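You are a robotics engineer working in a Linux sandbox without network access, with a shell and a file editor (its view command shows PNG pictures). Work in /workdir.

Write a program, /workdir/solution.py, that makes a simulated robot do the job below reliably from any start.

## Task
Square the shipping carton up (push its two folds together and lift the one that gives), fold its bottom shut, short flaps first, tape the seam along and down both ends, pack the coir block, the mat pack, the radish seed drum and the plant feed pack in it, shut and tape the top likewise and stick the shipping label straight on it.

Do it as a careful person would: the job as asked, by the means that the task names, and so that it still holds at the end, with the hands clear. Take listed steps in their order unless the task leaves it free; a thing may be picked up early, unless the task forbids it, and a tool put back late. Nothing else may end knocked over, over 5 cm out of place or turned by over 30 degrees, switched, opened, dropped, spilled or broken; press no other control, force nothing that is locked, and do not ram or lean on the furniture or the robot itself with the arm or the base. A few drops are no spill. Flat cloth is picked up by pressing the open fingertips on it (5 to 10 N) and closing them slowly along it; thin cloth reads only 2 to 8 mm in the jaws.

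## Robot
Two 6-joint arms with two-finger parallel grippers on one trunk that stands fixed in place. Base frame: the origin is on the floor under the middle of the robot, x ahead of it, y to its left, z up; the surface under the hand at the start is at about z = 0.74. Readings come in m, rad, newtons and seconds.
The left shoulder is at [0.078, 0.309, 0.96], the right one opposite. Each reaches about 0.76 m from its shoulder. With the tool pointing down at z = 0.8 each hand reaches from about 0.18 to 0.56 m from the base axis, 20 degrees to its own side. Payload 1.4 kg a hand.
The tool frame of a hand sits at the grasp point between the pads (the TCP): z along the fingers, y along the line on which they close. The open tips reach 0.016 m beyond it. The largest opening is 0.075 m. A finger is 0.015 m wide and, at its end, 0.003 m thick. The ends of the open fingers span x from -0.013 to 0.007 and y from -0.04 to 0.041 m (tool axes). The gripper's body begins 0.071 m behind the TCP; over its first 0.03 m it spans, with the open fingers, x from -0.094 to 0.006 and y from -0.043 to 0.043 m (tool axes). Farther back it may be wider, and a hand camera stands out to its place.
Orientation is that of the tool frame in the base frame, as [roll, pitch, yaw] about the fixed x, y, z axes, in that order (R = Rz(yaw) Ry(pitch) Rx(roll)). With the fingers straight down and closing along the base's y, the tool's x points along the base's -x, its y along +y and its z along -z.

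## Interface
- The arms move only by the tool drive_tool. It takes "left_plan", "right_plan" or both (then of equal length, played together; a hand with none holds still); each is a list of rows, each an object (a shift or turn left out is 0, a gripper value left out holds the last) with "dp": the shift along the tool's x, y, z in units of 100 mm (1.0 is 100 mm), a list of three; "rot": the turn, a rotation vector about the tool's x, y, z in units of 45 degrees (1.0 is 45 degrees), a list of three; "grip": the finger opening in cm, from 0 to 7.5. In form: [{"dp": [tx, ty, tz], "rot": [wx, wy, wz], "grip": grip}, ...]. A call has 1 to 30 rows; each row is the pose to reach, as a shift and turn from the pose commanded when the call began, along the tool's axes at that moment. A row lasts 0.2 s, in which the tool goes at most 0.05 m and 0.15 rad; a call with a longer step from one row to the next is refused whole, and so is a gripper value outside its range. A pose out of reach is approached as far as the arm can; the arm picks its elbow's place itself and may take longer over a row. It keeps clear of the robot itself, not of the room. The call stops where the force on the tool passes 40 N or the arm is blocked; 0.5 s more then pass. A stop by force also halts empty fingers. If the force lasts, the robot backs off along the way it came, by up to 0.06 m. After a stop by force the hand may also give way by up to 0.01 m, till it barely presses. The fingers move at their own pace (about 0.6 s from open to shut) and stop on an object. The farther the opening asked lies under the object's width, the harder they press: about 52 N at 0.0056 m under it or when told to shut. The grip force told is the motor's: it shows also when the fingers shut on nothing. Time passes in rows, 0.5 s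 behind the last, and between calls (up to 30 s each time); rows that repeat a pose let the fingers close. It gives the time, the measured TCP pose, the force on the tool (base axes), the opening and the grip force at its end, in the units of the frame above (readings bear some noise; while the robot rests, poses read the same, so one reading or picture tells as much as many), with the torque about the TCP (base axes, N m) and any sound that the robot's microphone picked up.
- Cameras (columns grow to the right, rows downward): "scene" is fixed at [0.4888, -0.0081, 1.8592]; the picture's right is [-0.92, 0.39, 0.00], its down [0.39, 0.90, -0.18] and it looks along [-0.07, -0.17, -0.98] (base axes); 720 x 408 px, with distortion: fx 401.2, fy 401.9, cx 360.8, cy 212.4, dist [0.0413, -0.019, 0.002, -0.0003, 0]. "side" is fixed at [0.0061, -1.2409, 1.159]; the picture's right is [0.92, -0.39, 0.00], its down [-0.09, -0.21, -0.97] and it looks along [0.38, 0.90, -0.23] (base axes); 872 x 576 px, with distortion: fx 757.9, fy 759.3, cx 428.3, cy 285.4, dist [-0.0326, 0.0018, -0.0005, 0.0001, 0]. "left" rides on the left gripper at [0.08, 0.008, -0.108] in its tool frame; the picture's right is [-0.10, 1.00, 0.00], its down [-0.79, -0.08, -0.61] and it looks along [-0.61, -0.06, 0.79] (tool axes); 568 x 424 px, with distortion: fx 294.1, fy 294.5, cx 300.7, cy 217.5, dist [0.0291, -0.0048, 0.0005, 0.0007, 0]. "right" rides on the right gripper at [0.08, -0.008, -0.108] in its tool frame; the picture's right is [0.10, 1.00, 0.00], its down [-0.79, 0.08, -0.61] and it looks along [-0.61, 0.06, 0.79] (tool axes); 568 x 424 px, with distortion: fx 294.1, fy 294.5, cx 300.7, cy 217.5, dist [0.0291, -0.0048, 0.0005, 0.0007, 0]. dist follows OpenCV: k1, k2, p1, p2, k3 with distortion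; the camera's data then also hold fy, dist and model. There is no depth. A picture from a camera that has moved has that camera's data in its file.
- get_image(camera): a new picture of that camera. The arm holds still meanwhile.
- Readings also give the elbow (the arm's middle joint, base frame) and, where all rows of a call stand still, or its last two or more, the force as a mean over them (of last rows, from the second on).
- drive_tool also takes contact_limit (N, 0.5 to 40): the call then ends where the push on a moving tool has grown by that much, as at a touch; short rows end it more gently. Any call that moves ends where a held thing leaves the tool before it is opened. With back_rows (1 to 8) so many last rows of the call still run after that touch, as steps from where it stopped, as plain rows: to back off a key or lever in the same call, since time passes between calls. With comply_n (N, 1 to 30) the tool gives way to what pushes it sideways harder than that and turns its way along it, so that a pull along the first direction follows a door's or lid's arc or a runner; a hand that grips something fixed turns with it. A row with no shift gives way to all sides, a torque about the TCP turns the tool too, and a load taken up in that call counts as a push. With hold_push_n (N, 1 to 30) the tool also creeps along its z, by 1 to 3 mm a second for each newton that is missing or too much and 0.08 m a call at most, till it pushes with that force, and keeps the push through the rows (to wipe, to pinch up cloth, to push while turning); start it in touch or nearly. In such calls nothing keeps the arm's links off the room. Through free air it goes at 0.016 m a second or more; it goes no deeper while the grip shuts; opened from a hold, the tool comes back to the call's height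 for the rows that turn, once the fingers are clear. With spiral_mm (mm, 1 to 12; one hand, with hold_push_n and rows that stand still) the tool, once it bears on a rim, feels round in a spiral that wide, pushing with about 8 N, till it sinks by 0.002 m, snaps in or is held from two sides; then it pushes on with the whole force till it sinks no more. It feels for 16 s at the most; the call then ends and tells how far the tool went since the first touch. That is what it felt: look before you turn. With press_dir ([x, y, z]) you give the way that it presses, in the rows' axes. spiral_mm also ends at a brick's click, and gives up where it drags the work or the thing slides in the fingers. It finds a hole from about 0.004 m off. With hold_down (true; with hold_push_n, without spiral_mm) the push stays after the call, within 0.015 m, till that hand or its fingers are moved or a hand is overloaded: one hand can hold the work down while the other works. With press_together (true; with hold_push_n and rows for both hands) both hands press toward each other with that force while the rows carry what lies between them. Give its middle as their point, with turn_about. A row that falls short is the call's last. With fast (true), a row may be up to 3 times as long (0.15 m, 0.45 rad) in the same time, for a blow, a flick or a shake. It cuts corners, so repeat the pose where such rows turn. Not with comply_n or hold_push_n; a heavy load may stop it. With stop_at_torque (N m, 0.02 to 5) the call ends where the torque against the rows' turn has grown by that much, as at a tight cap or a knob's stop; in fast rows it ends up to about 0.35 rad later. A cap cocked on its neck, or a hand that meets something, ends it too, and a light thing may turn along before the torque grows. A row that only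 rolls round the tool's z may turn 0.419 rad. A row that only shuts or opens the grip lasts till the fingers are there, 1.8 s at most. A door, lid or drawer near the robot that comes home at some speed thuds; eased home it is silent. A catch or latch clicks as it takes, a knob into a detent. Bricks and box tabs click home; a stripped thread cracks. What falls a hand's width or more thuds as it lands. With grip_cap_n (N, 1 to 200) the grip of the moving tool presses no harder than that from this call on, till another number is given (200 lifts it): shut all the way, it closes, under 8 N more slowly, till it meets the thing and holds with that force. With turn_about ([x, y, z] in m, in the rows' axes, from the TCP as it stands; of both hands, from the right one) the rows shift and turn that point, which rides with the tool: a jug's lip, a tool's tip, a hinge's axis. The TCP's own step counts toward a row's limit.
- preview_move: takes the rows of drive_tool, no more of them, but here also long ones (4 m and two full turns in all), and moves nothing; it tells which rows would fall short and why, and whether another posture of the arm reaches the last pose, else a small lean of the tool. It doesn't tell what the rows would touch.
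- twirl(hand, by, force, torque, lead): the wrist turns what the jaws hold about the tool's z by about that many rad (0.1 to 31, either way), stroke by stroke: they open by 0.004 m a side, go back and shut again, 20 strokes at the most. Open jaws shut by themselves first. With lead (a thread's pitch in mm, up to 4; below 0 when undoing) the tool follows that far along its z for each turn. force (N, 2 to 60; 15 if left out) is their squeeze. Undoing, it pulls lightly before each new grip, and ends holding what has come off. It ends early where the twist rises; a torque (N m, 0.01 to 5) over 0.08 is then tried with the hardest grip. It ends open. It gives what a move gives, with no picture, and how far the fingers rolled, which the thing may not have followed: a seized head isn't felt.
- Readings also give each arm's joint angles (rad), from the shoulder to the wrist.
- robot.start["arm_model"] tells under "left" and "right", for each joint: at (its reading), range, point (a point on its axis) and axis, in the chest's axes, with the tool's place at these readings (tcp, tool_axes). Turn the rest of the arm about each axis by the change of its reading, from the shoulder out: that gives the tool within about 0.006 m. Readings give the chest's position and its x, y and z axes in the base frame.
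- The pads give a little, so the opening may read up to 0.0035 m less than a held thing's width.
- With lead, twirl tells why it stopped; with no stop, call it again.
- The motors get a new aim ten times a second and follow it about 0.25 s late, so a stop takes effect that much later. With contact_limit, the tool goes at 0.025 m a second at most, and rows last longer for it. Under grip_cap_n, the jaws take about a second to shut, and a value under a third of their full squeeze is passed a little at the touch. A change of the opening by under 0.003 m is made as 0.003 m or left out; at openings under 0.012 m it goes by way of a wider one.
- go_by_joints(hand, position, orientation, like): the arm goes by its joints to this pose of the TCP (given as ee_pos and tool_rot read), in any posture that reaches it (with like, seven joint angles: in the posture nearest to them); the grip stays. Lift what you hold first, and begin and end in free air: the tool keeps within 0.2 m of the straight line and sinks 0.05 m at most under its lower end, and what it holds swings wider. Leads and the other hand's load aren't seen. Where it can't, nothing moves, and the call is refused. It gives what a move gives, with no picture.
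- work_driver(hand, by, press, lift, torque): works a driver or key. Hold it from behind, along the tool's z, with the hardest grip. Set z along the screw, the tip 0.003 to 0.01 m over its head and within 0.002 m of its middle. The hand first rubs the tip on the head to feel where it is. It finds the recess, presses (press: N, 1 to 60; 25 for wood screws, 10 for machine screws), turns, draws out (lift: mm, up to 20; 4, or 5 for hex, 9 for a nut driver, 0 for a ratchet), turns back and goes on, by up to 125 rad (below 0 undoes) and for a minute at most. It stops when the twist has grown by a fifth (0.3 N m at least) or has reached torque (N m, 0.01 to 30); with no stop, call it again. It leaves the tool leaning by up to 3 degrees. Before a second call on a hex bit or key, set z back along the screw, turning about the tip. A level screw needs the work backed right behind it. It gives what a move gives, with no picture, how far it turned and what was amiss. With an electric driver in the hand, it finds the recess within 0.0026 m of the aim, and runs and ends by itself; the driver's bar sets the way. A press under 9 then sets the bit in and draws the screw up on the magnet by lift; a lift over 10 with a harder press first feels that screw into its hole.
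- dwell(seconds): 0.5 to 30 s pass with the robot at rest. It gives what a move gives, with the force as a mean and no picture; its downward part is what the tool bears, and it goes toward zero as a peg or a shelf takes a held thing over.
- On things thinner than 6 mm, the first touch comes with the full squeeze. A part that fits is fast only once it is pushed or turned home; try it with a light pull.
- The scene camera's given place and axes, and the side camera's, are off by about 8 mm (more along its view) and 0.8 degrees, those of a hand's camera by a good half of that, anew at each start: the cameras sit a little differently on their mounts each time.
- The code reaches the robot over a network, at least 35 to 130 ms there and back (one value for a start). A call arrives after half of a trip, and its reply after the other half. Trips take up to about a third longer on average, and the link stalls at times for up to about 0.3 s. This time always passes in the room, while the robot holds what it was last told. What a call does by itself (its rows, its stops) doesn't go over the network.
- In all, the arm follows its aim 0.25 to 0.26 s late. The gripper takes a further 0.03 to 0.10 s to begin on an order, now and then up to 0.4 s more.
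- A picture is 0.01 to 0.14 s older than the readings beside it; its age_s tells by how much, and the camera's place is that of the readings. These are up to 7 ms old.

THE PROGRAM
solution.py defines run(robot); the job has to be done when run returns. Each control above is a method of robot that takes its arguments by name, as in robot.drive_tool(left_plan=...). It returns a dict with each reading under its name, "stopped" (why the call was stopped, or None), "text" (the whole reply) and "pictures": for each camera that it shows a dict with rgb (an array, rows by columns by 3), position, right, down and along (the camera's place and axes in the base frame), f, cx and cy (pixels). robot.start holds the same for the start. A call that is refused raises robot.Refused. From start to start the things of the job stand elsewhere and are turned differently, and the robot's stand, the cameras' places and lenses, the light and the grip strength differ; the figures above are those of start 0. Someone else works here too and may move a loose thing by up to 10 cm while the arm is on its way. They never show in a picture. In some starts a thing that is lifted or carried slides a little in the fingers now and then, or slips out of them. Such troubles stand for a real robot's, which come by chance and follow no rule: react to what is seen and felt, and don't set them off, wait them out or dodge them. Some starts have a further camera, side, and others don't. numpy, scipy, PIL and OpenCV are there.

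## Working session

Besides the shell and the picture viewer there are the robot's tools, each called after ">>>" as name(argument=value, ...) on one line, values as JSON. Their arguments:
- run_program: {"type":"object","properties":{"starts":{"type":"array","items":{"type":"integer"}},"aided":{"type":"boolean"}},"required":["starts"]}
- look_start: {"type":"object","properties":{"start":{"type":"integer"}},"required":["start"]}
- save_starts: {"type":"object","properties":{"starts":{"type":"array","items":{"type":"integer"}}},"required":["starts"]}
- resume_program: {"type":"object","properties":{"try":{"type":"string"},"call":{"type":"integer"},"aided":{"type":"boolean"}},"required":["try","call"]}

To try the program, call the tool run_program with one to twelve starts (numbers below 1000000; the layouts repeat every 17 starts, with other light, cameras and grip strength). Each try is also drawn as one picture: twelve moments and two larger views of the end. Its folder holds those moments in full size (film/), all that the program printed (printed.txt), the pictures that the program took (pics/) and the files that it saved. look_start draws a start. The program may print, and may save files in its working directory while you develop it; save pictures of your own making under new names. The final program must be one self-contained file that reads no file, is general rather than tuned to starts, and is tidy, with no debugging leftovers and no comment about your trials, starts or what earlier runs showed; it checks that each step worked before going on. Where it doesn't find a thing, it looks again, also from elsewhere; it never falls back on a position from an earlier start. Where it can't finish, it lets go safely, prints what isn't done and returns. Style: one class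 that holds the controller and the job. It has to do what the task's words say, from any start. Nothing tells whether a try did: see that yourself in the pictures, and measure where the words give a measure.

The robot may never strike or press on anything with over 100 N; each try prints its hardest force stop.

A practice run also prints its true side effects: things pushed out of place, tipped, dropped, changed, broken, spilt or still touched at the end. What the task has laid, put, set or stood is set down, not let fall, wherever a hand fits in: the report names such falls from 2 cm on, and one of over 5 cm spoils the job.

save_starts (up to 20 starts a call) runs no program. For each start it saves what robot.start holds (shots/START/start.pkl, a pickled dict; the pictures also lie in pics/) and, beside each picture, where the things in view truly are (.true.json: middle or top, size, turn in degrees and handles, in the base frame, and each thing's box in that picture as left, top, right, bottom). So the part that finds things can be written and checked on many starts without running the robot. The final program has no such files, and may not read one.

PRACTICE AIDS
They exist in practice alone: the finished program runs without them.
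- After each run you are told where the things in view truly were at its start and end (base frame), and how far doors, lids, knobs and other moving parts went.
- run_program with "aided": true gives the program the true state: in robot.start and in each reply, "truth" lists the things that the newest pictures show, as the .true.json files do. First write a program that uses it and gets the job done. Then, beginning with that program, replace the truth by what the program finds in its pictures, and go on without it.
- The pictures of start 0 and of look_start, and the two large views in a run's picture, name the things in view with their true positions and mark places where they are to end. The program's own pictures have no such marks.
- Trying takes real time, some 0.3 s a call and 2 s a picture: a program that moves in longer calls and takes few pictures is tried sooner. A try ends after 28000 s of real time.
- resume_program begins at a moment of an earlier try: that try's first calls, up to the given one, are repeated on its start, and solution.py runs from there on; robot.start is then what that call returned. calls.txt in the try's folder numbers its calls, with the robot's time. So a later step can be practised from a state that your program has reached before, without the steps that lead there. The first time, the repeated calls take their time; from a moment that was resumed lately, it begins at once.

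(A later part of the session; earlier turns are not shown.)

```bash
cd /workdir; sed -n 110,218p src/00_geometry.py; cat rs; head -20 x1.py
```

```text
              Box(vec(-0.02, 0, 1.1), vec(0.05, 0.05, 0.6), EYE),
              Box(vec(0.065, 0.3, 0.93), vec(0.05, 0.05, 0.065), EYE),
              Box(vec(0.065, -0.3, 0.93), vec(0.05, 0.05, 0.065), EYE)]


def leaning(way, tilt, roll):
    """Tool axes with the fingers tilted from straight down toward a heading; roll is the heading of the gripper's back."""
    return rot(Z, way) @ rot(Y, -np.asarray(tilt)) @ rot(Z, roll - way) @ DOWN


def by_tip(point, R, grip=None, push=ZERO):
    return Way(point - R @ TIP, R, grip, push)


def arm_foot(hand):
    return vec(0.06, 0.3 * SIDE[hand], 0.96)


def links(q, hand):
    """Origin and axes of upper arm, forearm, wrist and tool."""
    a, side = np.moveaxis(np.asarray(q), -1, 0) / DEG, SIDE[hand]
    turret = rot(Z, -side * a[0])
    upper = turret @ rot(Y, a[1])
    fore = upper @ rot(Y, a[2])
    wrist = fore @ rot(Y, a[3])
    tool = wrist @ rot(X, side * (90 - a[4])) @ rot(Z, -side * a[5])
    shoulder = arm_foot(hand) + 0.02 * turret[..., 0]
    elbow = shoulder + UPPER_ARM * upper[..., 2]
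    knuckle = elbow + fore @ FOREARM
    return [(shoulder, upper), (elbow, fore), (knuckle, wrist), (knuckle + WRIST * wrist[..., 2] + tool @ HAND, tool)]


def forward(q, hand):
    return links(q, hand)[-1]


def inverse(p, R, hand):
    """Joint angles for tool poses, and the room left to the nearest limit (below 0: out of reach)."""
    side = SIDE[hand]
    w = p - R @ HAND - arm_foot(hand)
    azimuth = np.arctan2(w[..., 1], w[..., 0])
    local = rot(Z, -azimuth / DEG) @ R
    sway = np.arcsin(np.clip(-local[..., 1, 2], -1, 1))
    pitch = (np.arctan2(local[..., 0, 2], local[..., 2, 2]) + 0.5) % (2 * np.pi) - 0.5
    rest = rot(X, -sway / DEG) @ rot(Y, -pitch / DEG) @ local
    out = np.hypot(w[..., 0], w[..., 1]) - 0.02 - WRIST * np.sin(pitch)
    up = w[..., 2] - WRIST * np.cos(pitch)
    span, fore = np.hypot(out, up), norm(FOREARM)
    bend = np.arccos(np.clip((span ** 2 - UPPER_ARM ** 2 - fore ** 2) / (2 * UPPER_ARM * fore), -1, 1))
    shoulder = np.arctan2(out, up) - np.arctan2(fore * np.sin(bend), UPPER_ARM + fore * np.cos(bend))
    elbow = bend + np.arctan2(-FOREARM[0], FOREARM[2])
    q = np.stack([-side * azimuth, shoulder, elbow, pitch - shoulder - elbow, np.pi / 2 - side * sway,
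                  -side * np.arctan2(rest[..., 1, 0], rest[..., 0, 0])], -1)
    return q, np.minimum(np.minimum(q - Q_LOW, Q_HIGH - q).min(-1), 10 * (UPPER_ARM + fore - span))


def joint_torques(q, hand, point, force):
    """What the joints must give for a force at a point that is given in the tool's axes."""
    (shoulder, upper), (elbow, _), (knuckle, wrist), (p, tool) = links(q, hand)
    side, across, hub = SIDE[hand], upper[:, 1], knuckle + WRIST * wrist[:, 2]
    axes = np.array([-side * Z, across, across, across, -side * wrist[:, 0], -side * tool[:, 2]])
    pivots = np.array([arm_foot(hand), shoulder, elbow, knuckle, hub, hub])
    return np.cross(axes, p + tool @ point - pivots) @ force


def reading_shift(q, hand, error):
    """The part of the readings' error that is a plain shift; it fades as the arm stretches."""
    out = error[6] * np.cos(q[..., 0]) - SIDE[hand] * error[7] * np.sin(q[..., 0])
    kept = np.clip(0.028 * (q[..., 2] - 0.38 - 7 * out + error[12]) / (np.abs(out) + 1e-6), 0, 1)
    return error[6:9] * (1 - (1 - kept[..., None]) * (X + Y))


def true_forward(q, hand, error):
    """Tool pose of an arm whose readings are off by error: joint zeros (6), shift (3), turn (3) and its fading."""
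    p, R = forward(q + error[:6], hand)
    tilt, foot = spin(error[9:12]), arm_foot(hand)
    return foot + reading_shift(q, hand, error) + (p - foot) @ tilt.T, tilt @ R


def true_inverse(p, R, hand, error):
    tilt, foot, shift = spin(error[9:12]), arm_foot(hand), error[6:9]
    for _ in range(6):
        q, room = inverse(foot + (p - foot - shift) @ tilt, tilt.T @ R, hand)
        q, before = q - error[:6], shift
        shift = reading_shift(q, hand, error)
        if np.abs(shift - before).max() < 2e-4:
            break
    return q, np.minimum(room, np.minimum(q - Q_LOW, Q_HIGH - q).min(-1))


def link_balls(hand, grip):
    """Balls that fill the four links, each in its own axes; the fingers come last."""
    line, gap = np.linspace, grip / 2
    tool = [line((-0.044, 0, -0.172, 0.032), (-0.044, 0, -0.112, 0.032), 3),
            line((0.01, 0, -0.128, 0.007), (0.06, 0, -0.128, 0.007), 3), [(0.09, 0.008 * SIDE[hand], -0.124, 0.016)]]
    tool += [line((-0.08, y, -0.085, 0.016), (-0.008, y, -0.085, 0.016), 4) for y in (-0.028, 0.028)]
    for s in (-1, 1):
        tool += [line((-0.005, s * (gap + 0.011), -0.06, 0.013), (-0.08, s * (gap + 0.011), -0.06, 0.013), 3),
                 line((-0.002, s * (gap + 0.007), -0.035, 0.009), (-0.053, s * (gap + 0.007), -0.037, 0.009), 3)]
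    for s in (-1, 1):
        tool += [[(0.001, s * (gap + 0.004), -0.012, 0.006), (-0.029, s * (gap + 0.004), -0.012, 0.006),
                  (-0.002, s * (gap + 0.002), 0.011, 0.005)]]
    return [line((0, 0, 0.09, 0.042), (0, 0, 0.264, 0.046), 5),
            line((-0.06, 0, 0.02, 0.036), (-0.06, 0, 0.2, 0.032), 6),
            vec((0, -0.012, 0, 0.036), (0, 0.012, 0, 0.036), (-0.045, 0, 0.035, 0.026), (-0.068, 0, WRIST, 0.036)),
            np.vstack(tool)]


FINGER_BALLS = 6
#!/usr/bin/env python3
# rs RUN MARK : writes st.py (state for a resume) and tells the call number
import sys,pickle,glob,zlib
d=glob.glob(f'/workdir/runs/{sys.argv[1]}*')[0]; b=open(f'{d}/mark_{sys.argv[2]}.pk','rb').read()
open('/workdir/st.py','w').write(f'STATE={b!r}\n'); print(d,'call',pickle.loads(zlib.decompress(b))[0])
class Dry(Dev):
    def work_on(self):
        first=True
        forces=(10,13,16,19,22,25,28)
        for st,dn,lt,lz in ((30,5,-25,.004),(30,5,-25,.006),(30,5,-25,.008),(30,5,-25,.010),(30,5,-10,.006),(30,5,-10,.008),(30,5,-25,.005),(30,5,-25,.007),(45,5,-25,.007),(30,5,-25,.009)):
            self.pic('scene'); t=self.robot.T['shipping carton']; yaw=t['yaw']; u=rot(Z,yaw)[:,0]; roll=wrap(yaw+90,180)
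            fold=vec(*t['centre'][:2],self.table_z+CARD)-(LENGTH/2+0.011)*u
            def corner(a): return fold+(LENGTH+WIDTH*cos(a))*u+WIDTH*sin(a)*Z
            def stop(a,push=ZERO,off=ZERO): return by_tip(fold-0.003*u+off,leaning(yaw,st,roll),0.0,push)
            def beside(a,push=ZERO,off=ZERO): return by_tip(corner(a)+0.003*u+(lz-0.003)*Z+off,leaning(yaw,lt,roll)@rot(Y,-min(a/3,15)),0.0,push)
            if first: self.travel(left=stop(2,off=.05*Z),right=beside(2,off=.05*Z+.026*u)); first=False
            else: self.move(left=stop(2,off=.04*Z),right=beside(2,off=.04*Z+.026*u))
            self.settle(*SIDE)
            try:
                want,lz=lz,0
                self.move(.05,left=stop(2,-5*Z),right=[beside(1,-4*Z,.026*u)])
                tipz=lambda:(self.pose('right').p+self.pose('right').R@TIP)[2]
                z0=tipz(); lz=z0+want-corner(2)[2]+.003
                for k in range(3):
                    self.move(.05,right=beside(2,off=(.024-.002*k)*u)); self.settle('right')
```

```bash
cd /workdir; sed -n '/>> moving the coir/,$p' runs/077_start6/log.txt | cut -c1-170 | head -40; cat src/75_goods.py
```

```text
>> moving the coir block aside
 146 359s L 761,171,824 e-1,1,2 r1 F-16,2,3 g0
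   confirm coir 0.94/1.0 err 3,-11,-2 1
 150 364s L 765,172,791 e3,2,4 r1 F-6,0,12 g0
 151 366s L 699,184,761 e0,0,0 r0 F13,2,-2 g0
    ! stopped : stopped in row 9 (left hand): the force on the tool passed its limit at 68 N (the readings are from after the stop); the commanded pose is now the measure
    ! the left wrist leant on something, up to 41 N : 
    ! hardest press of base, trunk or arm so far : 40 N
TROUBLE a move was cut short: stopped in row 9 (left hand): the force on the tool passed its limit at 68 N (the readings are from after the stop); the commanded pose is n
NEAR recover:2083 {'l:feed': 0}
 152 368s L 699,185,761 e0,0,0 r3 F8,2,-1 g0 R 437,-245,896 e-1,-1,-2 r1 F-4,2,0 g0
    ! the left wrist leant on something, up to 9 N : 
    ! hardest press of base, trunk or arm so far : 40 N
NEAR recover:2086 {'l:feed': 0}
 153 369s L 704,185,768 e5,1,6 r4 F15,2,-6 g14
    ! hardest press of base, trunk or arm so far : 40 N
 154 370s L 705,186,768 e0,0,0 r0 F16,2,-8 g14
    ! stopped : stopped in row 5 (left hand): the force on the tool passed its limit at 40 N (the readings are from after the stop); the commanded pose is now the measure
    ! hardest press of base, trunk or arm so far : 40 N
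 155 371s L 705,187,768 e0,0,0 r1 F17,-1,-7 g14 R 437,-246,896 e0,0,0 r0 F-1,1,0 g0
    ! hardest press of base, trunk or arm so far : 40 N
 156 372s R 437,-246,896 e0,0,0 r0 F4,-2,0 g15
    ! hardest press of base, trunk or arm so far : 40 N
 157 374s R 435,-246,937 e-2,0,1 r1 F1,0,-4 g15
    ! hardest press of base, trunk or arm so far : 40 N
 159 378s R 318,-383,1016 e-2,1,2 r0 F3,0,4 g15
    ! hardest press of base, trunk or arm so far : 40 N
 160 379s L 705,189,768 e0,0,0 r0 F12,0,-5 g14
    ! stopped : stopped in row 3 (left hand): the force on the tool passed its limit at 53 N (the readings are from after the stop); the commanded pose is now the measure
    ! hardest press of base, trunk or arm so far : 40 N
 161 380s L 705,189,768 e0,0,0 r0 F14,0,-4 g14 R 313,-382,1014 e-5,2,-2 r1 F2,0,-2 g15
    ! hardest press of base, trunk or arm so far : 40 N
 162 381s L 705,189,768 e0,0,0 r0 F13,-1,-4 g14
    ! hardest press of base, trunk or arm so far : 40 N
 163 382s L 705,188,768 e0,0,0 r0 F14,-1,-5 g14
    ! stopped : stopped in row 4 (left hand): the force on the tool passed its limit at 40 N (the readings are from after the stop); the commanded pose is now the measure
    ! hardest press of base, trunk or arm so far : 40 N
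 164 384s L 705,188,768 e0,0,0 r0 F15,-1,-5 g14 R 313,-381,1013 e0,0,0 r0 F-1,0,-2 g15
    ! hardest press of base, trunk or arm so far : 40 N
 165 384s R 313,-381,1013 e0,0,0 r0 F-1,0,-2 g15

    # ------------------------------------------------------------ picking and placing

    def raised(self, hand, way, height):
        """The pose so much higher, with the fingers pointing outward as far as the arm needs to get there."""
        p = way.p + height * Z
        R = rot(unit(np.cross(p - arm_foot(hand), Z)), np.arange(0, 60, 3)) @ way.R
        return way._replace(p=p, R=R[np.argmax(true_inverse(p, R, hand, self.arms[hand].error)[1] > 0.15)])

    def pinch(self, hand, name, offset=0.0, best_tilt=0, leeway=40):
        """The best pose to pinch one of the goods near its top; hold is the pose once the pads have squared it."""
        good, size = self.things[name], self.things[name].size
        yaw, tilt, skew, sway, short = grid(range(0, 360, 15 if is_round(good) else 90 if size[0] - size[1] < 0.004 else 180), range(-20, 71, 5),
                                            (0,) if is_round(good) else range(-30, 31, 10), range(-16, 17, 8), (0,) if offset else (0, 0.006, 0.012))
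        yaw = yaw + heading(good.R[:, 0])
        tip = good.p + rot(Z, yaw)[..., 0] * (tilt / 7000 - offset - short)[:, None] + (size[2] - 0.009 - np.abs(sway) / 3000)[:, None] * Z
        R = rot(Z, yaw + skew) @ rot(X, sway) @ leaning(0, tilt, 0)
        cost = ((tilt - best_tilt) ** 2 + (2.5 * skew) ** 2 + (5 * sway) ** 2) / leeway ** 2 + (short / 0.008) ** 2
        best = self.rate(hand, (tip - R @ TIP)[:, None], R[:, None], 0.075, cost, ("table",), (name, "arm"), ample=0.015, spare=0.2)[0]
        k = best.index
        return changed(best, hand=hand, hold=by_tip(tip[k], leaning(yaw[k], tilt[k], yaw[k])))

    def grasp(self, hand, name, hold, width, force=200):
        """Shuts the fingers on a thing; hold is the pose that the tool then has in the thing's axes."""
        self.settle(hand)
        self.set_grip(hand, 0, force)
        if abs(self.gap(hand) - width) > 0.008:
            raise Trouble(f"the {name} is not in the fingers")
        self.arms[hand].load = Record(thing=self.things.pop(name), width=width, p=hold.p, R=hold.R)

    def pick(self, name, pinch):
        good, size, hand, way, hold = self.things[name], self.things[name].size, pinch.hand, pinch.ways[0], pinch.hold
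        hold = Way((hold.p - good.p) @ good.R, good.R.T @ hold.R)
        self.travel(**{hand: self.raised(hand, Way(way.p - 0.045 * way.R[:, 2], way.R, 0.075), 0.015)})
        way = way._replace(p=way.p + self.confirm(name, hand).p - good.p)
        self.move(0.06, **{hand: way})
        self.grasp(hand, name, hold, size[1], 12)
        balls = np.linspace(-0.5, 0.5, 3)[:, None] * (size[0] - size[1]) * X + size[2] / 2 * Z
        self.arms[hand].held = np.c_[(balls - hold.p) @ hold.R, [0.6 * size[1]] * 3]
        self.move(0.08, **{hand: self.raised(hand, way, 0.06)})

    def release(self, hand, place, wider):
        arm = self.arms[hand]
        self.set_grip(hand, min(arm.load.width + wider, 0.075))
        self.unload(hand)
        self.things[place.kind] = place

    def unload(self, hand):
        arm = self.arms[hand]
        arm.load, arm.held, arm.weight, arm.contact = None, np.zeros((0, 4)), 0.0, TIP

    def put_down(self, hand, place):
        arm = self.arms[hand]
        way = Way(place.p + place.R @ arm.load.p, place.R @ arm.load.R)
        self.travel(**{hand: self.raised(hand, way, 0.05)})
        self.move(0.05, **{hand: way})
        arm.weight = 0.0
        self.move(**{hand: way._replace(push=-2 * Z)})
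        self.release(hand, place, 0.03)
        self.move(**{hand: self.raised(hand, way, 0.06)})

    def in_the_way(self):
        """The goods that lie where the work will be, the worst first, or far off behind it."""
        goods = [self.things[name] for name in GOODS if name in self.things]
        gaps = {good.kind: self.zone_gap(lattice(solid(good)[0], 3)).min() for good in goods}
        far = [good.kind for good in goods if norm((good.p - arm_foot(self.nearer_hand(good.p)))[:2]) > 0.6]
        return sorted((name for name in gaps if name in far or gaps[name] < 0.012 - 0.012 * self.tries[f"moving the {name} aside"]), key=gaps.get)

    def relocate(self, name, taker=None):
        """Sets one of the goods down at a free spot, handy for the hand that is to take it next."""
        good = self.things[name]
        size, near = good.size, self.nearer_hand(good.p)
        outward = (good.p - arm_foot(near)) * (1, 1, 0)
        if norm(outward) > (0.685 if size[0] > 0.07 and abs(unit(outward) @ good.R[:, 0]) < cos(50) else 0.728):
            self.make_way(OTHER[near], np.r_[good.p, 0.3][None])
            return self.slide(name, changed(good, p=good.p - 0.08 * unit(outward)), {near: (size[2] + 0.004) * Z - 0.003 * unit(outward)})
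        x, y = grid(np.arange(0.2, 0.8, 0.025), np.arange(-0.8, 0.81, 0.025))
        spots = np.c_[x, y, 0 * x + self.table_z]
        around = spots[:, None] + circle(norm(size[:2]) / 2, size[2])[::3]
        gap = np.min([self.free_room(around, (name,)).min(1)] + [norm(spots - self.things[other].p) - 0.085
                                                                 for other in GOODS if other in self.things and other != name], 0)

        def plan(hand):
            pinch, away = self.pinch(hand, name), (spots - arm_foot(taker or hand))[:, :2]
            cost = 6 * np.maximum(1 - gap / 0.04, 0) ** 2 + ((norm(away) - 0.36) / 0.12) ** 2 + 2 * norm(spots - good.p)
            cost += (np.maximum(-SIDE[hand] * y, 0) / 0.1) ** 2
            k, turn = grid(np.argsort(cost + 50 * np.maximum(norm(spots - arm_foot(hand)) - 0.65, 0))[:60], range(-60, 61, 15))
            turns = rot(Z, heading(away[k]) - heading(-pinch.hold.R[:, 0]) + turn)
            p, R = (spots[k] + turns @ (pinch.hold.p - good.p))[:, None] + vec(ZERO, 0.05 * Z), turns[:, None] @ ([pinch.hold.R] * 2)
            put = self.rate(hand, p, R, 0.075, cost[k] + (turn / 70) ** 2, ("table",), (name, "arm"), ample=0.02)[0]
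            return Record(cost=pinch.cost + put.cost, pinch=pinch, balls=np.vstack([pinch.balls, put.balls]),
                          place=changed(good, p=spots[k[put.index]], R=turns[put.index] @ good.R))

        best = cheapest(plan, SIDE)
        log('   relocate', best.pinch.hand, best.place.p, best.cost, best.pinch.cost, best.pinch.gap)
        self.make_way(OTHER[best.pinch.hand], best.balls)
        self.pick(name, best.pinch)
        self.put_down(best.pinch.hand, best.place)

    def slot_pose(self, hand, name, slot):
        """How the hand gets lowest over a place in the carton, whose opening is hardly larger than it."""
        lid, size = self.lid(), self.things[name].size
        oblong = size[0] > 0.07
        yaw, skew, tilt, sway, offset, fall = grid((90, 270) if oblong else range(0, 360, 90), (0,) if oblong else range(-40, 41, 20),
                                                   range(-15, 16, 5), range(-12, 13, 4), (0.015, 0.028) if oblong else (0,), (0.006, 0.013, 0.02, 0.03))
        R = lid.R @ leaning(yaw + skew, tilt, yaw + skew) @ rot(X, sway)
        p = slot + (2 * CARD + fall + size[2] / 2)[:, None] * Z + apply(R, offset[:, None] * X + (0.009 - size[2] / 2) * Z - TIP)
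        best = self.rate(hand, p[:, None] + vec(0, 0.02, 0.04, 0.065)[:, None] * Z, np.repeat(R[:, None], 4, 1), size[1] + 0.004,
                         (fall / 0.015) ** 2 + (sway / 20) ** 2 + (tilt / 20) ** 2 + (skew / 60) ** 2, ignore=(name, "arm"), ample=0.01, spare=0.12)[0]
        log('   slot', [a[best.index].item() for a in (yaw, skew, tilt, sway, offset, fall)])
        return changed(best, tilt=tilt[best.index], offset=offset[best.index])

    def pack(self, name):
        """Sets one of the goods in its place in the carton or, if it lies awkwardly for that, somewhere handier first."""
        good, lid = self.things[name], self.lid()
        slot = vec(*lid.at(*SLOTS[name], 0)[:2], self.table_z)

        def plan(hand):
            put = self.slot_pose(hand, name, slot)
            with suppress(Trouble):
                pinch = self.pinch(hand, name, put.offset, put.tilt, 12)
                if pinch.cost < 3 + 2 * self.tries[f"packing the {name}"]:
                    return Record(cost=put.cost + pinch.cost, hand=hand, put=put, pinch=pinch)
            return Record(cost=put.cost + 10 + 10 * norm(good.p - arm_foot(hand)), hand=hand, pinch=None)

        best = cheapest(plan, SIDE)
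        log('   pack', best.hand, best.cost, best.pinch and (round(best.put.cost, 1), round(best.put.gap, 3), round(best.put.room, 2), round(best.pinch.gap, 3)))
        if not best.pinch:
            return self.relocate(name, best.hand)
        hand, (low, *_, high) = best.hand, best.put.ways
        entry = self.raised(hand, low, HEIGHT + FLAP)
        self.stow(OTHER[hand], outward=20)
        self.pick(name, best.pinch)
        self.travel(**{hand: entry})
        self.confirm("carton", hand)
        self.move(0.08, **{hand: high})
        self.settle(hand)
        self.move(0.04, **{hand: low})
        self.release(hand, changed(good, p=slot + 2 * CARD * Z, R=lid.R @ rot(Z, 90)), 0.01)
        self.packed[name] = self.things.pop(name)
        self.move(0.08, **{hand: [high, entry]})
```

View /workdir/runs/077_start6/film.png

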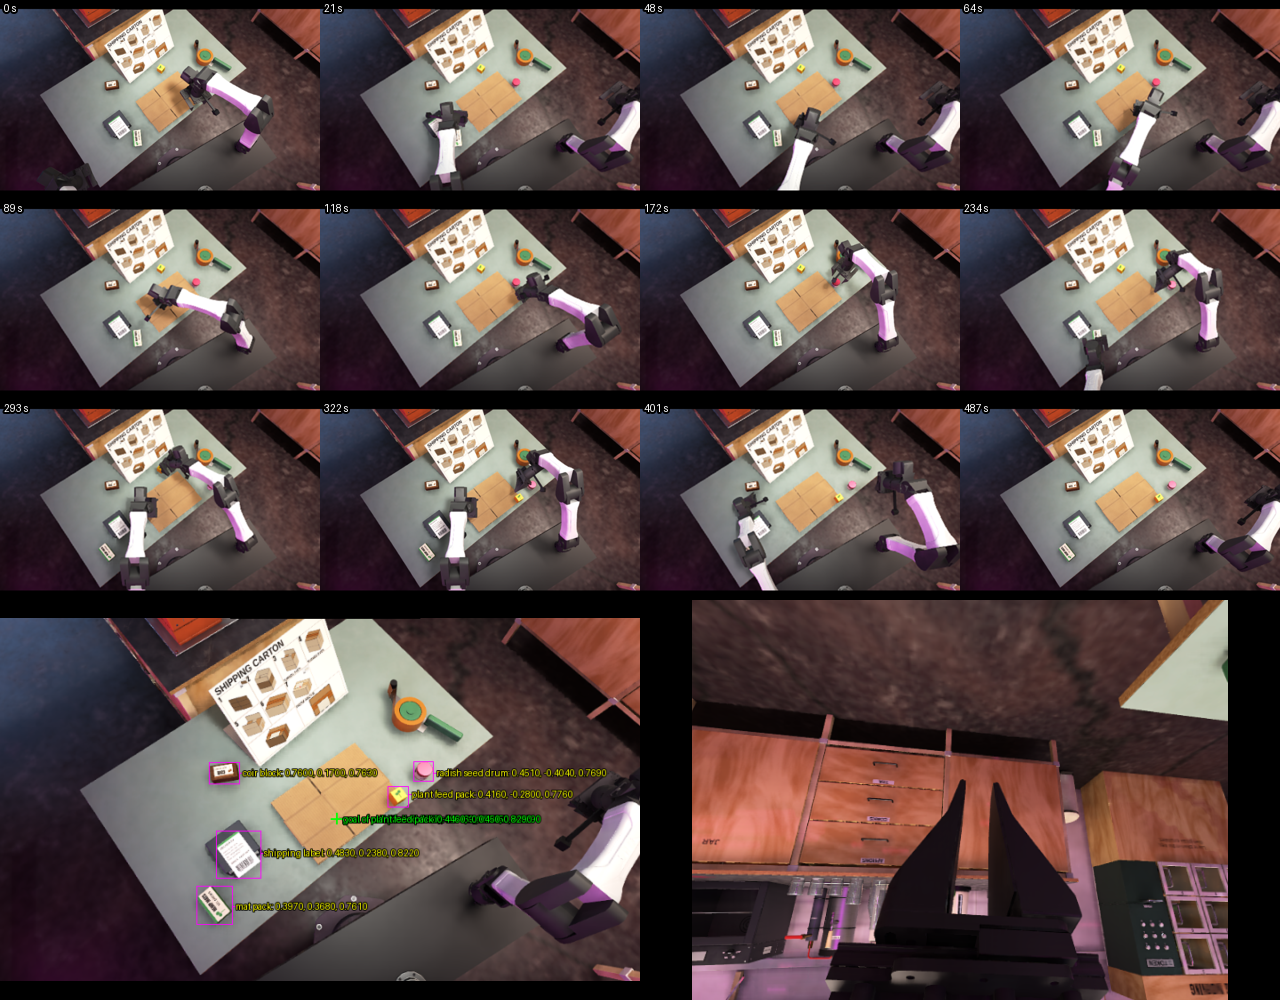

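```bash
cd /workdir; ./S 077_start6 | cut -c1-150| head -40; grep -n "relocate\|spot plan" runs/077_start6/log.txt;  sed -n '/>> moving the coir/,$p' runs/077_start6/log.txt | grep -v "hardest press" | sed 's/(the readings.*//; s/the force on the tool passed its limit//' | cut -c1-110 | sed -n '28,200p' | grep " L \|stopped" | awk 'NR%3==0' | tail -22
```

```text
   calibrated 0.89
   =80
   work [0.425, 0.0] -22 0.755 0.147 0.015 0.009 {'c': (0.015, 88, '425,0,872'), 'r': 'r tumble:1435', 'a': 'lr fold_pair:1477'}
   squaring [0.46, -0.12, 0.751] -80.0 0.246 8.864 0.244 -0.005 0.086 {'r': 'l slide:1286', 'g': 'lr bend:1328', 'a': 'r slide:1286', 'c': (-0.005, 85
>> moving the radish seed drum aside
   confirm radi 1.00/1.0 err 3,2,-2 -0
   guesses [0.73, 0.73, 0.73, 0.73, 0.84, 0.42, 0.11]
   carton 0.84/386 at 499,-105,754 y-82 w2 0,1,7,-8 0,1,-3,3 err -3,4,1 max 5
   =101
   squaring [0.46, -0.12, 0.754] -80.0 0.242 8.862 0.264 -0.005 0.086 {'r': 'l slide:1286', 'g': 'lr bend:1328', 'a': 'r slide:1286', 'c': (-0.005, 85
>> moving the mat pack aside
   confirm mat  0.99/1.0 err 2,7,-2 1
   carton 0.86/390 at 499,-105,756 y-82 w2 0,1,7,-8 0,1,-3,3 err -3,4,2 max 5
   =122
   squaring [0.46, -0.12, 0.756] -80.0 0.242 8.862 0.261 -0.005 0.086 {'r': 'l slide:1286', 'g': 'lr bend:1328', 'a': 'r slide:1286', 'c': (-0.005, 85
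>> moving the plant feed pack aside
   confirm plan 1.00/1.0 err -4,8,-2 0
   guesses [0.71, 0.71, 0.71, 0.71, 0.6, 0.27, 0.11]
   carton 0.71/368 at 498,-105,754 y-82 w1 0,1,7,-8 0,1,-3,3 err -3,5,0 max 5
   =145
   squaring [0.46, -0.12, 0.754] -80.0 0.242 8.863 0.271 -0.005 0.086 {'r': 'l slide:1286', 'g': 'lr bend:1328', 'a': 'r slide:1286', 'c': (-0.005, 85
>> moving the coir block aside
   confirm coir 0.94/1.0 err 3,-11,-2 1
TROUBLE stopped in row 9 (left hand): the force on the tool passed its limit at 68 N ; the commanded pose is now the measured one relocate:1814 slide:
TROUBLE stopped in row 5 (left hand): the force on the tool passed its limit at 47 N ; the commanded pose is now the measured one observe:1239 watch:1
TROUBLE stopped in row 6 (left hand): the force on the tool passed its limit at 46 N ; the commanded pose is now the measured one observe:1239 watch:1
TROUBLE stopped in row 6 (left hand): the force on the tool passed its limit at 48 N ; the commanded pose is now the measured one observe:1239 watch:1
EXC looking at the carton does not work work_on:2135 persist:2110
real 682 cpu 172 clock 487.1
12:   spot plan 0.82/1.0 err -7,20,-7 4
50:   spot plan 0.82/1.0 err -1,0,-2 4
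56:   relocate right [0.45, -0.4, 0.745] 1.611 0.0 0.028
79:   spot plan 0.82/1.0 err -1,0,-2 4
84:   relocate left [0.4, 0.375, 0.745] 1.699 1.304 0.014
106:   spot plan 0.82/1.0 err -1,0,-2 4
111:   relocate right [0.425, -0.275, 0.745] 4.29 1.562 0.017
135:   spot plan 0.86/0.9 err -2,0,-9 2
147:TROUBLE a move was cut short: stopped in row 9 (left hand): the force on the tool passed its limit at 68 N (the readings are from after the stop); the commanded pose is now the measured one relocate:1814 slide:1289 move:684 play:2183 play:708 send:2179 send:733
 170 390s L 705,189,768 e0,0,0 r2 F13,-1,-5 g14 R 319,-383,1015 e0,0,0 r0 F1,-1,0 g15
    ! stopped : stopped in row 5 (left hand):  at 40 N 
    ! stopped : stopped in row 3 (left hand):  at 52 N 
TROUBLE a move was cut short: stopped in row 5 (left hand):  at 47 N 
 182 405s L 706,187,769 e0,0,0 r0 F14,-2,-5 g14
 188 412s L 706,190,769 e0,0,0 r0 F10,0,-7 g14
 190 414s L 706,190,768 e0,0,-1 r2 F9,0,-4 g14
 192 417s L 707,189,768 e0,0,0 r0 F8,0,-4 g14 R 319,-384,1016 e0,0,0 r0 F0,0,0 g15
 198 424s L 706,190,768 e0,0,0 r1 F11,-1,-5 g14 R 319,-384,1015 e0,0,0 r0 F2,-1,1 g15
    ! stopped : stopped in row 5 (left hand):  at 40 N 
    ! stopped : stopped in row 3 (left hand):  at 50 N 
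TROUBLE a move was cut short: stopped in row 6 (left hand):  at 46 N 
 210 438s L 707,187,768 e0,0,0 r0 F8,1,-6 g15
    ! stopped : stopped in row 1 (left hand):  at 40 N 
 216 446s L 707,190,768 e0,0,0 r0 F11,-1,-5 g14 R 319,-385,1015 e0,-1,0 r0 F0,0,0 g15
    ! stopped : stopped in row 5 (left hand):  at 40 N 
    ! stopped : stopped in row 3 (left hand):  at 63 N 
 227 460s L 706,189,769 e0,0,0 r0 F14,-1,-6 g14
 233 467s L 706,190,769 e0,0,0 r0 F9,-1,-6 g14
    ! stopped : stopped in row 6 (left hand):  at 48 N 
 236 471s L 708,185,768 e1,1,0 r1 F5,1,-7 g15
 243 482s L 322,398,1040 e2,-4,8 r1 F5,-1,2 g15
```

```bash
cd /workdir
cat > solution.py <<'EOF'
import numpy as np
def run(robot):
    def show(r):
        print({k:(np.round(v,3).tolist() if not isinstance(v,str) else v) for k,v in r.items() if k.startswith('left_') and 'grasp' not in k}, r.get('stopped'))
    show(robot.start)
    for c in ('scene','side','left'):
        try: robot.get_image(camera=c)
        except robot.Refused: pass
EOF
```

```text
(no output)
```

>>> resume_program(try="077_start6", call=154)

```text
start 6: the program ran to its end; ended at 370 s after 3 calls; force stops 2, the hardest at 68 N; side effects: post bench is still touched; picture: runs/078_start6/film.png
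truly, at the start (base frame, m): shipping carton middle [0.49, -0.035, 0.749], turned -81.0 degrees; coir block middle [0.769, 0.169, 0.763], turned 71.0 degrees; shipping carton inside top [0.446, -0.042, 0.825], turned -81.0 degrees; mat pack middle [0.384, 0.179, 0.761], turned -22.0 degrees; radish seed drum middle [0.516, -0.323, 0.769], turned 66.0 degrees; plant feed pack middle [0.718, -0.171, 0.768], turned -65.0 degrees; shipping label middle [0.483, 0.238, 0.822], turned -81.0 degrees; shipping carton back bottom flap middle [0.425, -0.197, 0.758], turned to 0.0 degrees (shut 90.0, open 0.0); shipping carton right bottom flap middle [0.434, -0.226, 0.751], turned to -0.0 degrees (shut 90.0, open 0.0); shipping carton front bottom flap middle [0.402, -0.049, 0.749], turned to 0.0 degrees (shut 90.0, open 0.0); shipping carton back wall middle [0.513, -0.184, 0.758], turned to 178.0 degrees (shut 90.0, open 0.0); shipping carton left bottom flap middle [0.402, -0.019, 0.755], turned to 0.0 degrees (shut 90.0, open 0.0); shipping carton right wall middle [0.518, -0.214, 0.751], turned to 2.0 degrees (shut 90.0, open 0.0); shipping carton left wall middle [0.486, -0.006, 0.755], turned to 2.0 degrees (shut 90.0, open 0.0); shipping carton back top flap middle [0.601, -0.17, 0.758], turned to 0.0 degrees (shut 90.0, open 0.0); shipping carton right top flap middle [0.602, -0.2, 0.751], turned to -0.0 degrees (shut 90.0, open 0.0)
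truly, at the end (base frame, m): coir block middle [0.76, 0.17, 0.763], turned 72.0 degrees; shipping carton inside top [0.446, -0.045, 0.829], turned -81.0 degrees; mat pack middle [0.397, 0.368, 0.761], turned 13.0 degrees; radish seed drum middle [0.451, -0.404, 0.769], turned 123.0 degrees; plant feed pack middle [0.416, -0.28, 0.776], turned -86.0 degrees; shipping label middle [0.483, 0.238, 0.822], turned -81.0 degrees; shipping carton right bottom flap middle [0.434, -0.226, 0.749], turned to -0.0 degrees (shut 90.0, open 0.0); shipping carton back bottom flap middle [0.426, -0.197, 0.756], turned to 0.4 degrees (shut 90.0, open 0.0); shipping carton right wall middle [0.518, -0.213, 0.749], turned to 2.0 degrees (shut 90.0, open 0.0); shipping carton back wall middle [0.513, -0.184, 0.756], turned to 178.0 degrees (shut 90.0, open 0.0); label feeder middle [0.509, 0.243, 0.784], turned -81.0 degrees; shipping carton left top flap middle [0.569, 0.007, 0.76], turned to 0.0 degrees (shut 90.0, open 0.0); shipping carton right top flap middle [0.602, -0.2, 0.749], turned to 0.0 degrees (shut 90.0, open 0.0); shipping carton back top flap middle [0.601, -0.17, 0.756], turned to 0.0 degrees (shut 90.0, open 0.0); shipping carton front top flap middle [0.578, -0.022, 0.752], turned to 0.0 degrees (shut 90.0, open 0.0); shipping carton front bottom flap middle [0.402, -0.049, 0.752], turned to 0.0 degrees (shut 90.0, open 0.0)
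truly, parts that move: shipping carton back bottom flap turns from 90 (shut) to 0 (open) degrees: 0 at the start, 0 to 0.4 on the way, 0.4 at the end; shipping carton right bottom flap turns from 90 (shut) to 0 (open) degrees: -0 at the start, -0 to -0 on the way, -0 at the end; shipping carton front bottom flap turns from 90 (shut) to 0 (open) degrees: 0 at the start, 0 to 0 on the way, 0 at the end; shipping carton back wall turns from 90 (shut) to 0 (open) degrees: 178 at the start, 178 to 178 on the way, 178 at the end; shipping carton left bottom flap turns from 90 (shut) to 0 (open) degrees: 0 at the start, 0 to 0 on the way, 0 at the end; shipping carton right wall turns from 90 (shut) to 0 (open) degrees: 2 at the start, 2 to 2 on the way, 2 at the end; shipping carton left wall turns from 90 (shut) to 0 (open) degrees: 2 at the start, 2 to 2 on the way, 2 at the end; shipping carton back top flap turns from 90 (shut) to 0 (open) degrees: 0 at the start, 0 to 0 on the way, 0 at the end
{'left_ee_pos': [0.708, 0.182, 0.756], 'left_tool_rot': [-2.246, -0.23, -1.705], 'left_ft_force': [16.2, 2.2, -8.2], 'left_wrist_torque': [-2.06, 1.08, -2.63], 'left_finger_gap': 0.014, 'left_joint angles': [0.065, 1.241, 0.0, 1.218, -0.218, 1.374, 1.709], 'left_elbow': [0.329, 0.283, 1.046]} stopped in row 5 (left hand): the force on the tool passed its limit at 40 N (the readings are from after the stop); the commanded pose is now the measured one
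```

```bash
cd /workdir; ls runs/078_start6/pics | tail -8; python3 - <<'EOF'
from PIL import Image
import glob
F=sorted(glob.glob('/workdir/runs/078_start6/pics/*.png'))[-3:]
ims=[]
for f in F:
    im=Image.open(f); print(f,im.size)
    if 'scene' in f: im=im.crop((180,120,420,330)).resize((640,560),Image.LANCZOS)
    ims.append(im)
W=sum(i.width for i in ims[-2:]); m=Image.new('RGB',(W,560)); x=0
for i in ims[-2:]: m.paste(i,(x,0)); x+=i.width
m.save('/workdir/v/a.png')
EOF
```

```text
184_scene.json
184_scene.png
185_side.json
185_side.png
186_left.json
186_left.png
/workdir/runs/078_start6/pics/184_scene.png (720, 408)
/workdir/runs/078_start6/pics/185_side.png (872, 576)
/workdir/runs/078_start6/pics/186_left.png (568, 424)
```

View /workdir/v/a.png

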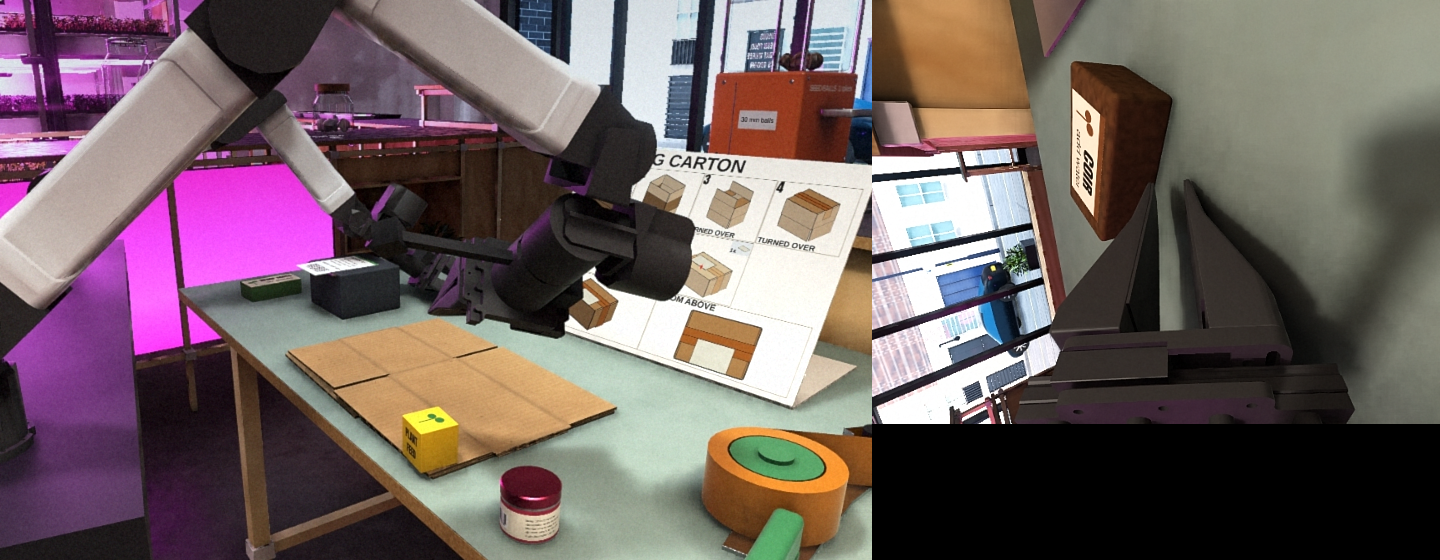

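```bash
cd /workdir; python3 - <<'EOF'
from lib import *
p=vec(0.708,0.182,0.756); R=Rotation.from_euler('xyz',[-2.246,-0.23,-1.705]).as_matrix()
q,room=inverse(p,R,'left'); print(q,room,R.round(2))
F=vec(16.2,2.2,-8.2); T=vec(-2.06,1.08,-2.63)
(sh,up),(el,_),(kn,wr),(p,tool)=links(q,'left'); hub=kn+WRIST*wr[:,2]
axes=np.array([-Z,up[:,1],up[:,1],up[:,1],-wr[:,0],-tool[:,2]])
print(joint_torques(q,'left',ZERO,F)+axes@T, hub,kn,el)
print(forward(vec(0.065,1.241,1.218,-0.218,1.374,1.709),'left')[0])
EOF
```

```text
[ 0.06568636  1.24453353  1.21167136 -0.21592081  1.37392117  1.7086299 ] 0.3503701047565606 [[-0.13 -0.64  0.75]
 [-0.96 -0.09 -0.25]
 [ 0.23 -0.76 -0.61]]
[-0.7072      2.87589343 -0.53026827  0.24743507 -1.55165479  0.41222751] [0.58848616 0.26523565 0.84699598] [0.53058496 0.26904445 0.89291923] [0.32949071 0.28227263 1.04461338]
[0.70727509 0.18251163 0.7561983 ]
```

>>> resume_program(try="077_start13", call=237)

```text
start 13: the program ran to its end; ended at 433 s after 3 calls; force stops 1, the hardest at 40 N; side effects: none; picture: runs/079_start13/film.png
truly, at the start (base frame, m): shipping carton middle [0.357, 0.069, 0.746], turned -65.0 degrees; coir block middle [0.573, 0.121, 0.76], turned 124.0 degrees; shipping carton inside top [0.317, 0.05, 0.823], turned -65.0 degrees; mat pack middle [0.624, 0.254, 0.758], turned -16.0 degrees; radish seed drum middle [0.411, -0.24, 0.766], turned 164.0 degrees; plant feed pack middle [0.562, -0.191, 0.765], turned -114.0 degrees; shipping label middle [0.405, 0.307, 0.82], turned -102.0 degrees; shipping carton back bottom flap middle [0.341, -0.104, 0.755], turned to 0.0 degrees (shut 90.0, open 0.0); shipping carton right bottom flap middle [0.358, -0.13, 0.749], turned to -0.0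 degrees (shut 90.0, open 0.0); shipping carton left wall middle [0.344, 0.097, 0.753], turned to 2.0 degrees (shut 90.0, open 0.0); shipping carton left bottom flap middle [0.268, 0.06, 0.753], turned to 0.0 degrees (shut 90.0, open 0.0); shipping carton back wall middle [0.421, -0.066, 0.755], turned to 178.0 degrees (shut 90.0, open 0.0); shipping carton left top flap middle [0.421, 0.133, 0.753], turned to 0.0 degrees (shut 90.0, open 0.0); shipping carton right wall middle [0.434, -0.094, 0.749], turned to 2.0 degrees (shut 90.0, open 0.0); shipping carton front bottom flap middle [0.277, 0.031, 0.746], turned to 0.0 degrees (shut 90.0, open 0.0); shipping carton front top flap middle [0.437, 0.107, 0.746], turned to 0.0 degrees (shut 90.0, open 0.0)
truly, at the end (base frame, m): shipping carton middle [0.411, 0.005, 0.746], turned -76.0 degrees; coir block middle [0.369, 0.47, 0.76], turned -150.0 degrees; shipping carton inside top [0.367, -0.006, 0.823], turned -76.0 degrees; mat pack middle [0.624, 0.254, 0.758], turned -16.0 degrees; radish seed drum middle [0.421, -0.552, 0.766], turned 134.0 degrees; plant feed pack middle [0.245, -0.448, 0.765], turned -128.0 degrees; shipping label middle [0.405, 0.307, 0.82], turned -102.0 degrees; shipping carton right wall middle [0.456, -0.169, 0.749], turned to 2.0 degrees (shut 90.0, open 0.0); shipping carton left wall middle [0.403, 0.035, 0.753], turned to 2.0 degrees (shut 90.0, open 0.0); shipping carton right bottom flap middle [0.373, -0.19, 0.749], turned to -0.0 degrees (shut 90.0, open 0.0); shipping carton back wall middle [0.448, -0.14, 0.755], turned to 178.0 degrees (shut 90.0, open 0.0); shipping carton left bottom flap middle [0.321, 0.013, 0.753], turned to 0.0 degrees (shut 90.0, open 0.0); shipping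 carton right top flap middle [0.538, -0.148, 0.749], turned to -0.0 degrees (shut 90.0, open 0.0); shipping carton left top flap middle [0.485, 0.056, 0.753], turned to 0.0 degrees (shut 90.0, open 0.0); shipping carton back bottom flap middle [0.362, -0.162, 0.755], turned to 0.0 degrees (shut 90.0, open 0.0); shipping carton front bottom flap middle [0.325, -0.017, 0.746], turned to 0.1 degrees (shut 90.0, open 0.0)
truly, parts that move: shipping carton back bottom flap turns from 90 (shut) to 0 (open) degrees: 0 at the start, 0 to 0 on the way, 0 at the end; shipping carton right bottom flap turns from 90 (shut) to 0 (open) degrees: -0 at the start, -0 to -0 on the way, -0 at the end; shipping carton left wall turns from 90 (shut) to 0 (open) degrees: 2 at the start, 2 to 2 on the way, 2 at the end; shipping carton left bottom flap turns from 90 (shut) to 0 (open) degrees: 0 at the start, 0 to 0 on the way, 0 at the end; shipping carton back wall turns from 90 (shut) to 0 (open) degrees: 178 at the start, 178 to 178 on the way, 178 at the end; shipping carton left top flap turns from 90 (shut) to 0 (open) degrees: 0 at the start, 0 to 0 on the way, 0 at the end; shipping carton right wall turns from 90 (shut) to 0 (open) degrees: 2 at the start, 2 to 2 on the way, 2 at the end; shipping carton front bottom flap turns from 90 (shut) to 0 (open) degrees: 0 at the start, 0 to 0.1 on the way, 0.1 at the end
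{'left_ee_pos': [0.364, 0.125, 0.76], 'left_tool_rot': [-2.597, 0.368, -2.639], 'left_ft_force': [-8.8, 9.6, 30.0], 'left_wrist_torque': [0.06, 0.27, -0.04], 'left_finger_gap': 0.0, 'left_joint angles': [0.391, 0.429, 0.0, 2.545, -0.476, 1.487, 0.817], 'left_elbow': [0.18, 0.25, 1.2]} None
```

```bash
cd /workdir; python3 - <<'EOF'
from lib import *
import off
p=vec(0.364, 0.125, 0.76); R=Rotation.from_euler('xyz',[-2.597, 0.368, -2.639]).as_matrix()
q,room=inverse(p,R,'left'); print(q,room,R.round(2))
F=vec(-8.8, 9.6, 30.0); T=vec(0.06, 0.27, -0.04)
(sh,up),(el,_),(kn,wr),(p,tool)=links(q,'left'); hub=kn+WRIST*wr[:,2]
axes=np.array([-Z,up[:,1],up[:,1],up[:,1],-wr[:,0],-tool[:,2]])
tq=joint_torques(q,'left',ZERO,F)+axes@T; print(tq.round(2), (tq/STIFFNESS/DEG).round(1), FRICTION_LAG/DEG)
J=np.array([joint_torques(q,'left',TIP,e) for e in EYE]); C=J@np.diag(1/STIFFNESS)@J.T; w,V=np.linalg.eigh(C); print(1/w,V.round(2))
s=off.mark('077_start13',228); print(s.arms['left'].error.round(3))
EOF
cat off.py | head -30
```

```text
[ 0.39   0.434  2.544 -0.478  1.486  0.818] 0.5101335527247728 [[-0.82 -0.25  0.52]
 [-0.45  0.84 -0.31]
 [-0.36 -0.48 -0.8 ]]
[-1.34 -7.2  -1.05 -0.81 -0.6   0.21] [-1.  -5.2 -0.7 -4.6 -3.4  1.2] [0.48 1.48 1.05 1.3  1.   0.87]
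[2347.655  205.157   90.823] [[ 0.42 -0.46 -0.78]
 [-0.4  -0.87  0.3 ]
 [-0.81  0.19 -0.55]]
[-0.004  0.012  0.004  0.01  -0.034 -0.01   0.006  0.003 -0.001  0.006 -0.013  0.002  0.   ]
"""offline helpers: from off import *"""
import glob,os,json,sys
os.chdir('/workdir')
exec(compile(''.join(open(f).read() for f in sorted(glob.glob('src/[0-8]*.py')))+open('dev.py').read(),'/workdir/lib.py','exec'))
os.system('rm -f v/a.png; cat src/[0-8]*.py dev.py > lib.py')
np.set_printoptions(precision=3,suppress=True,linewidth=200)
def log(*a): print(*[np.round(x,3).tolist() if isinstance(x,(np.ndarray,float)) else x for x in a])
def load(f):
    v,st=pickle.loads(zlib.decompress(open(f,'rb').read())); s=Packer.__new__(Packer); vars(s).update(st)
    for a in s.arms.values(): a.error=np.r_[a.error,0][:13]
    v.open=v.open.astype(np.float32); v.tints=relative_tints(v,s.table_z); v.maps={}; v.nearness=0*v.open; up(s); v.warmth=warmth(v.rgb); s.rehearsal=None
    return s,v
def views(d,cam=''): return sorted(glob.glob(f'runs/{d}/view*{cam}.pk'))
def shot(n):
    return Packer(Record(start=pickle.load(open(f'shots/{n}/start.pkl','rb'))))
def truth(n): return {t['name']:t for f in glob.glob(f'shots/{n}/pics/*.true.json') for t in json.load(open(f))['things']}
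def mont(ims,cols,w,out='v/a.png'):
    ims=[cv2.resize(i,(w,int(i.shape[0]*w/i.shape[1])),interpolation=cv2.INTER_AREA if w<i.shape[1] else cv2.INTER_CUBIC) for i in ims]; h=max(i.shape[0] for i in ims)
    ims=[np.pad(i,((0,h-i.shape[0]),(0,0),(0,0))) for i in ims]; ims+=[ims[0]*0]*(-len(ims)%cols)
    cv2.imwrite(out,np.vstack([np.hstack(ims[i:i+cols]) for i in range(0,len(ims),cols)])[...,::-1])
def masked(v):
    im=v.rgb.copy(); cv2.drawContours(im,cv2.findContours(v.open.astype(np.uint8),cv2.RETR_LIST,cv2.CHAIN_APPROX_NONE)[0],-1,(0,255,255),1); return im
def dots(im,P,col=(255,0,0),r=1):
    for p in np.reshape(P,(-1,2)): cv2.circle(im,np.round(p*16).astype(int).tolist(),int(r*16),col,-1,cv2.LINE_AA,4)
    return im
def text(im,t): cv2.putText(im,str(t),(4,22),0,0.7,(255,255,0),2); return im
def scene(n):
    """a Dev controller for a layout, filled from truth, arms stowed"""
    s=shot(n); s.__class__=Dev; T={k.replace('shipping carton ',''):t for k,t in truth(n).items()}
    s.robot=Record(T=T,fake=True); s.things={k:true_thing(T,k) for k in LOOKS if true_thing(T,k)}; s.table_z=min(t['foot_top_z'][0] for t in T.values() if 'foot_top_z' in t)
```

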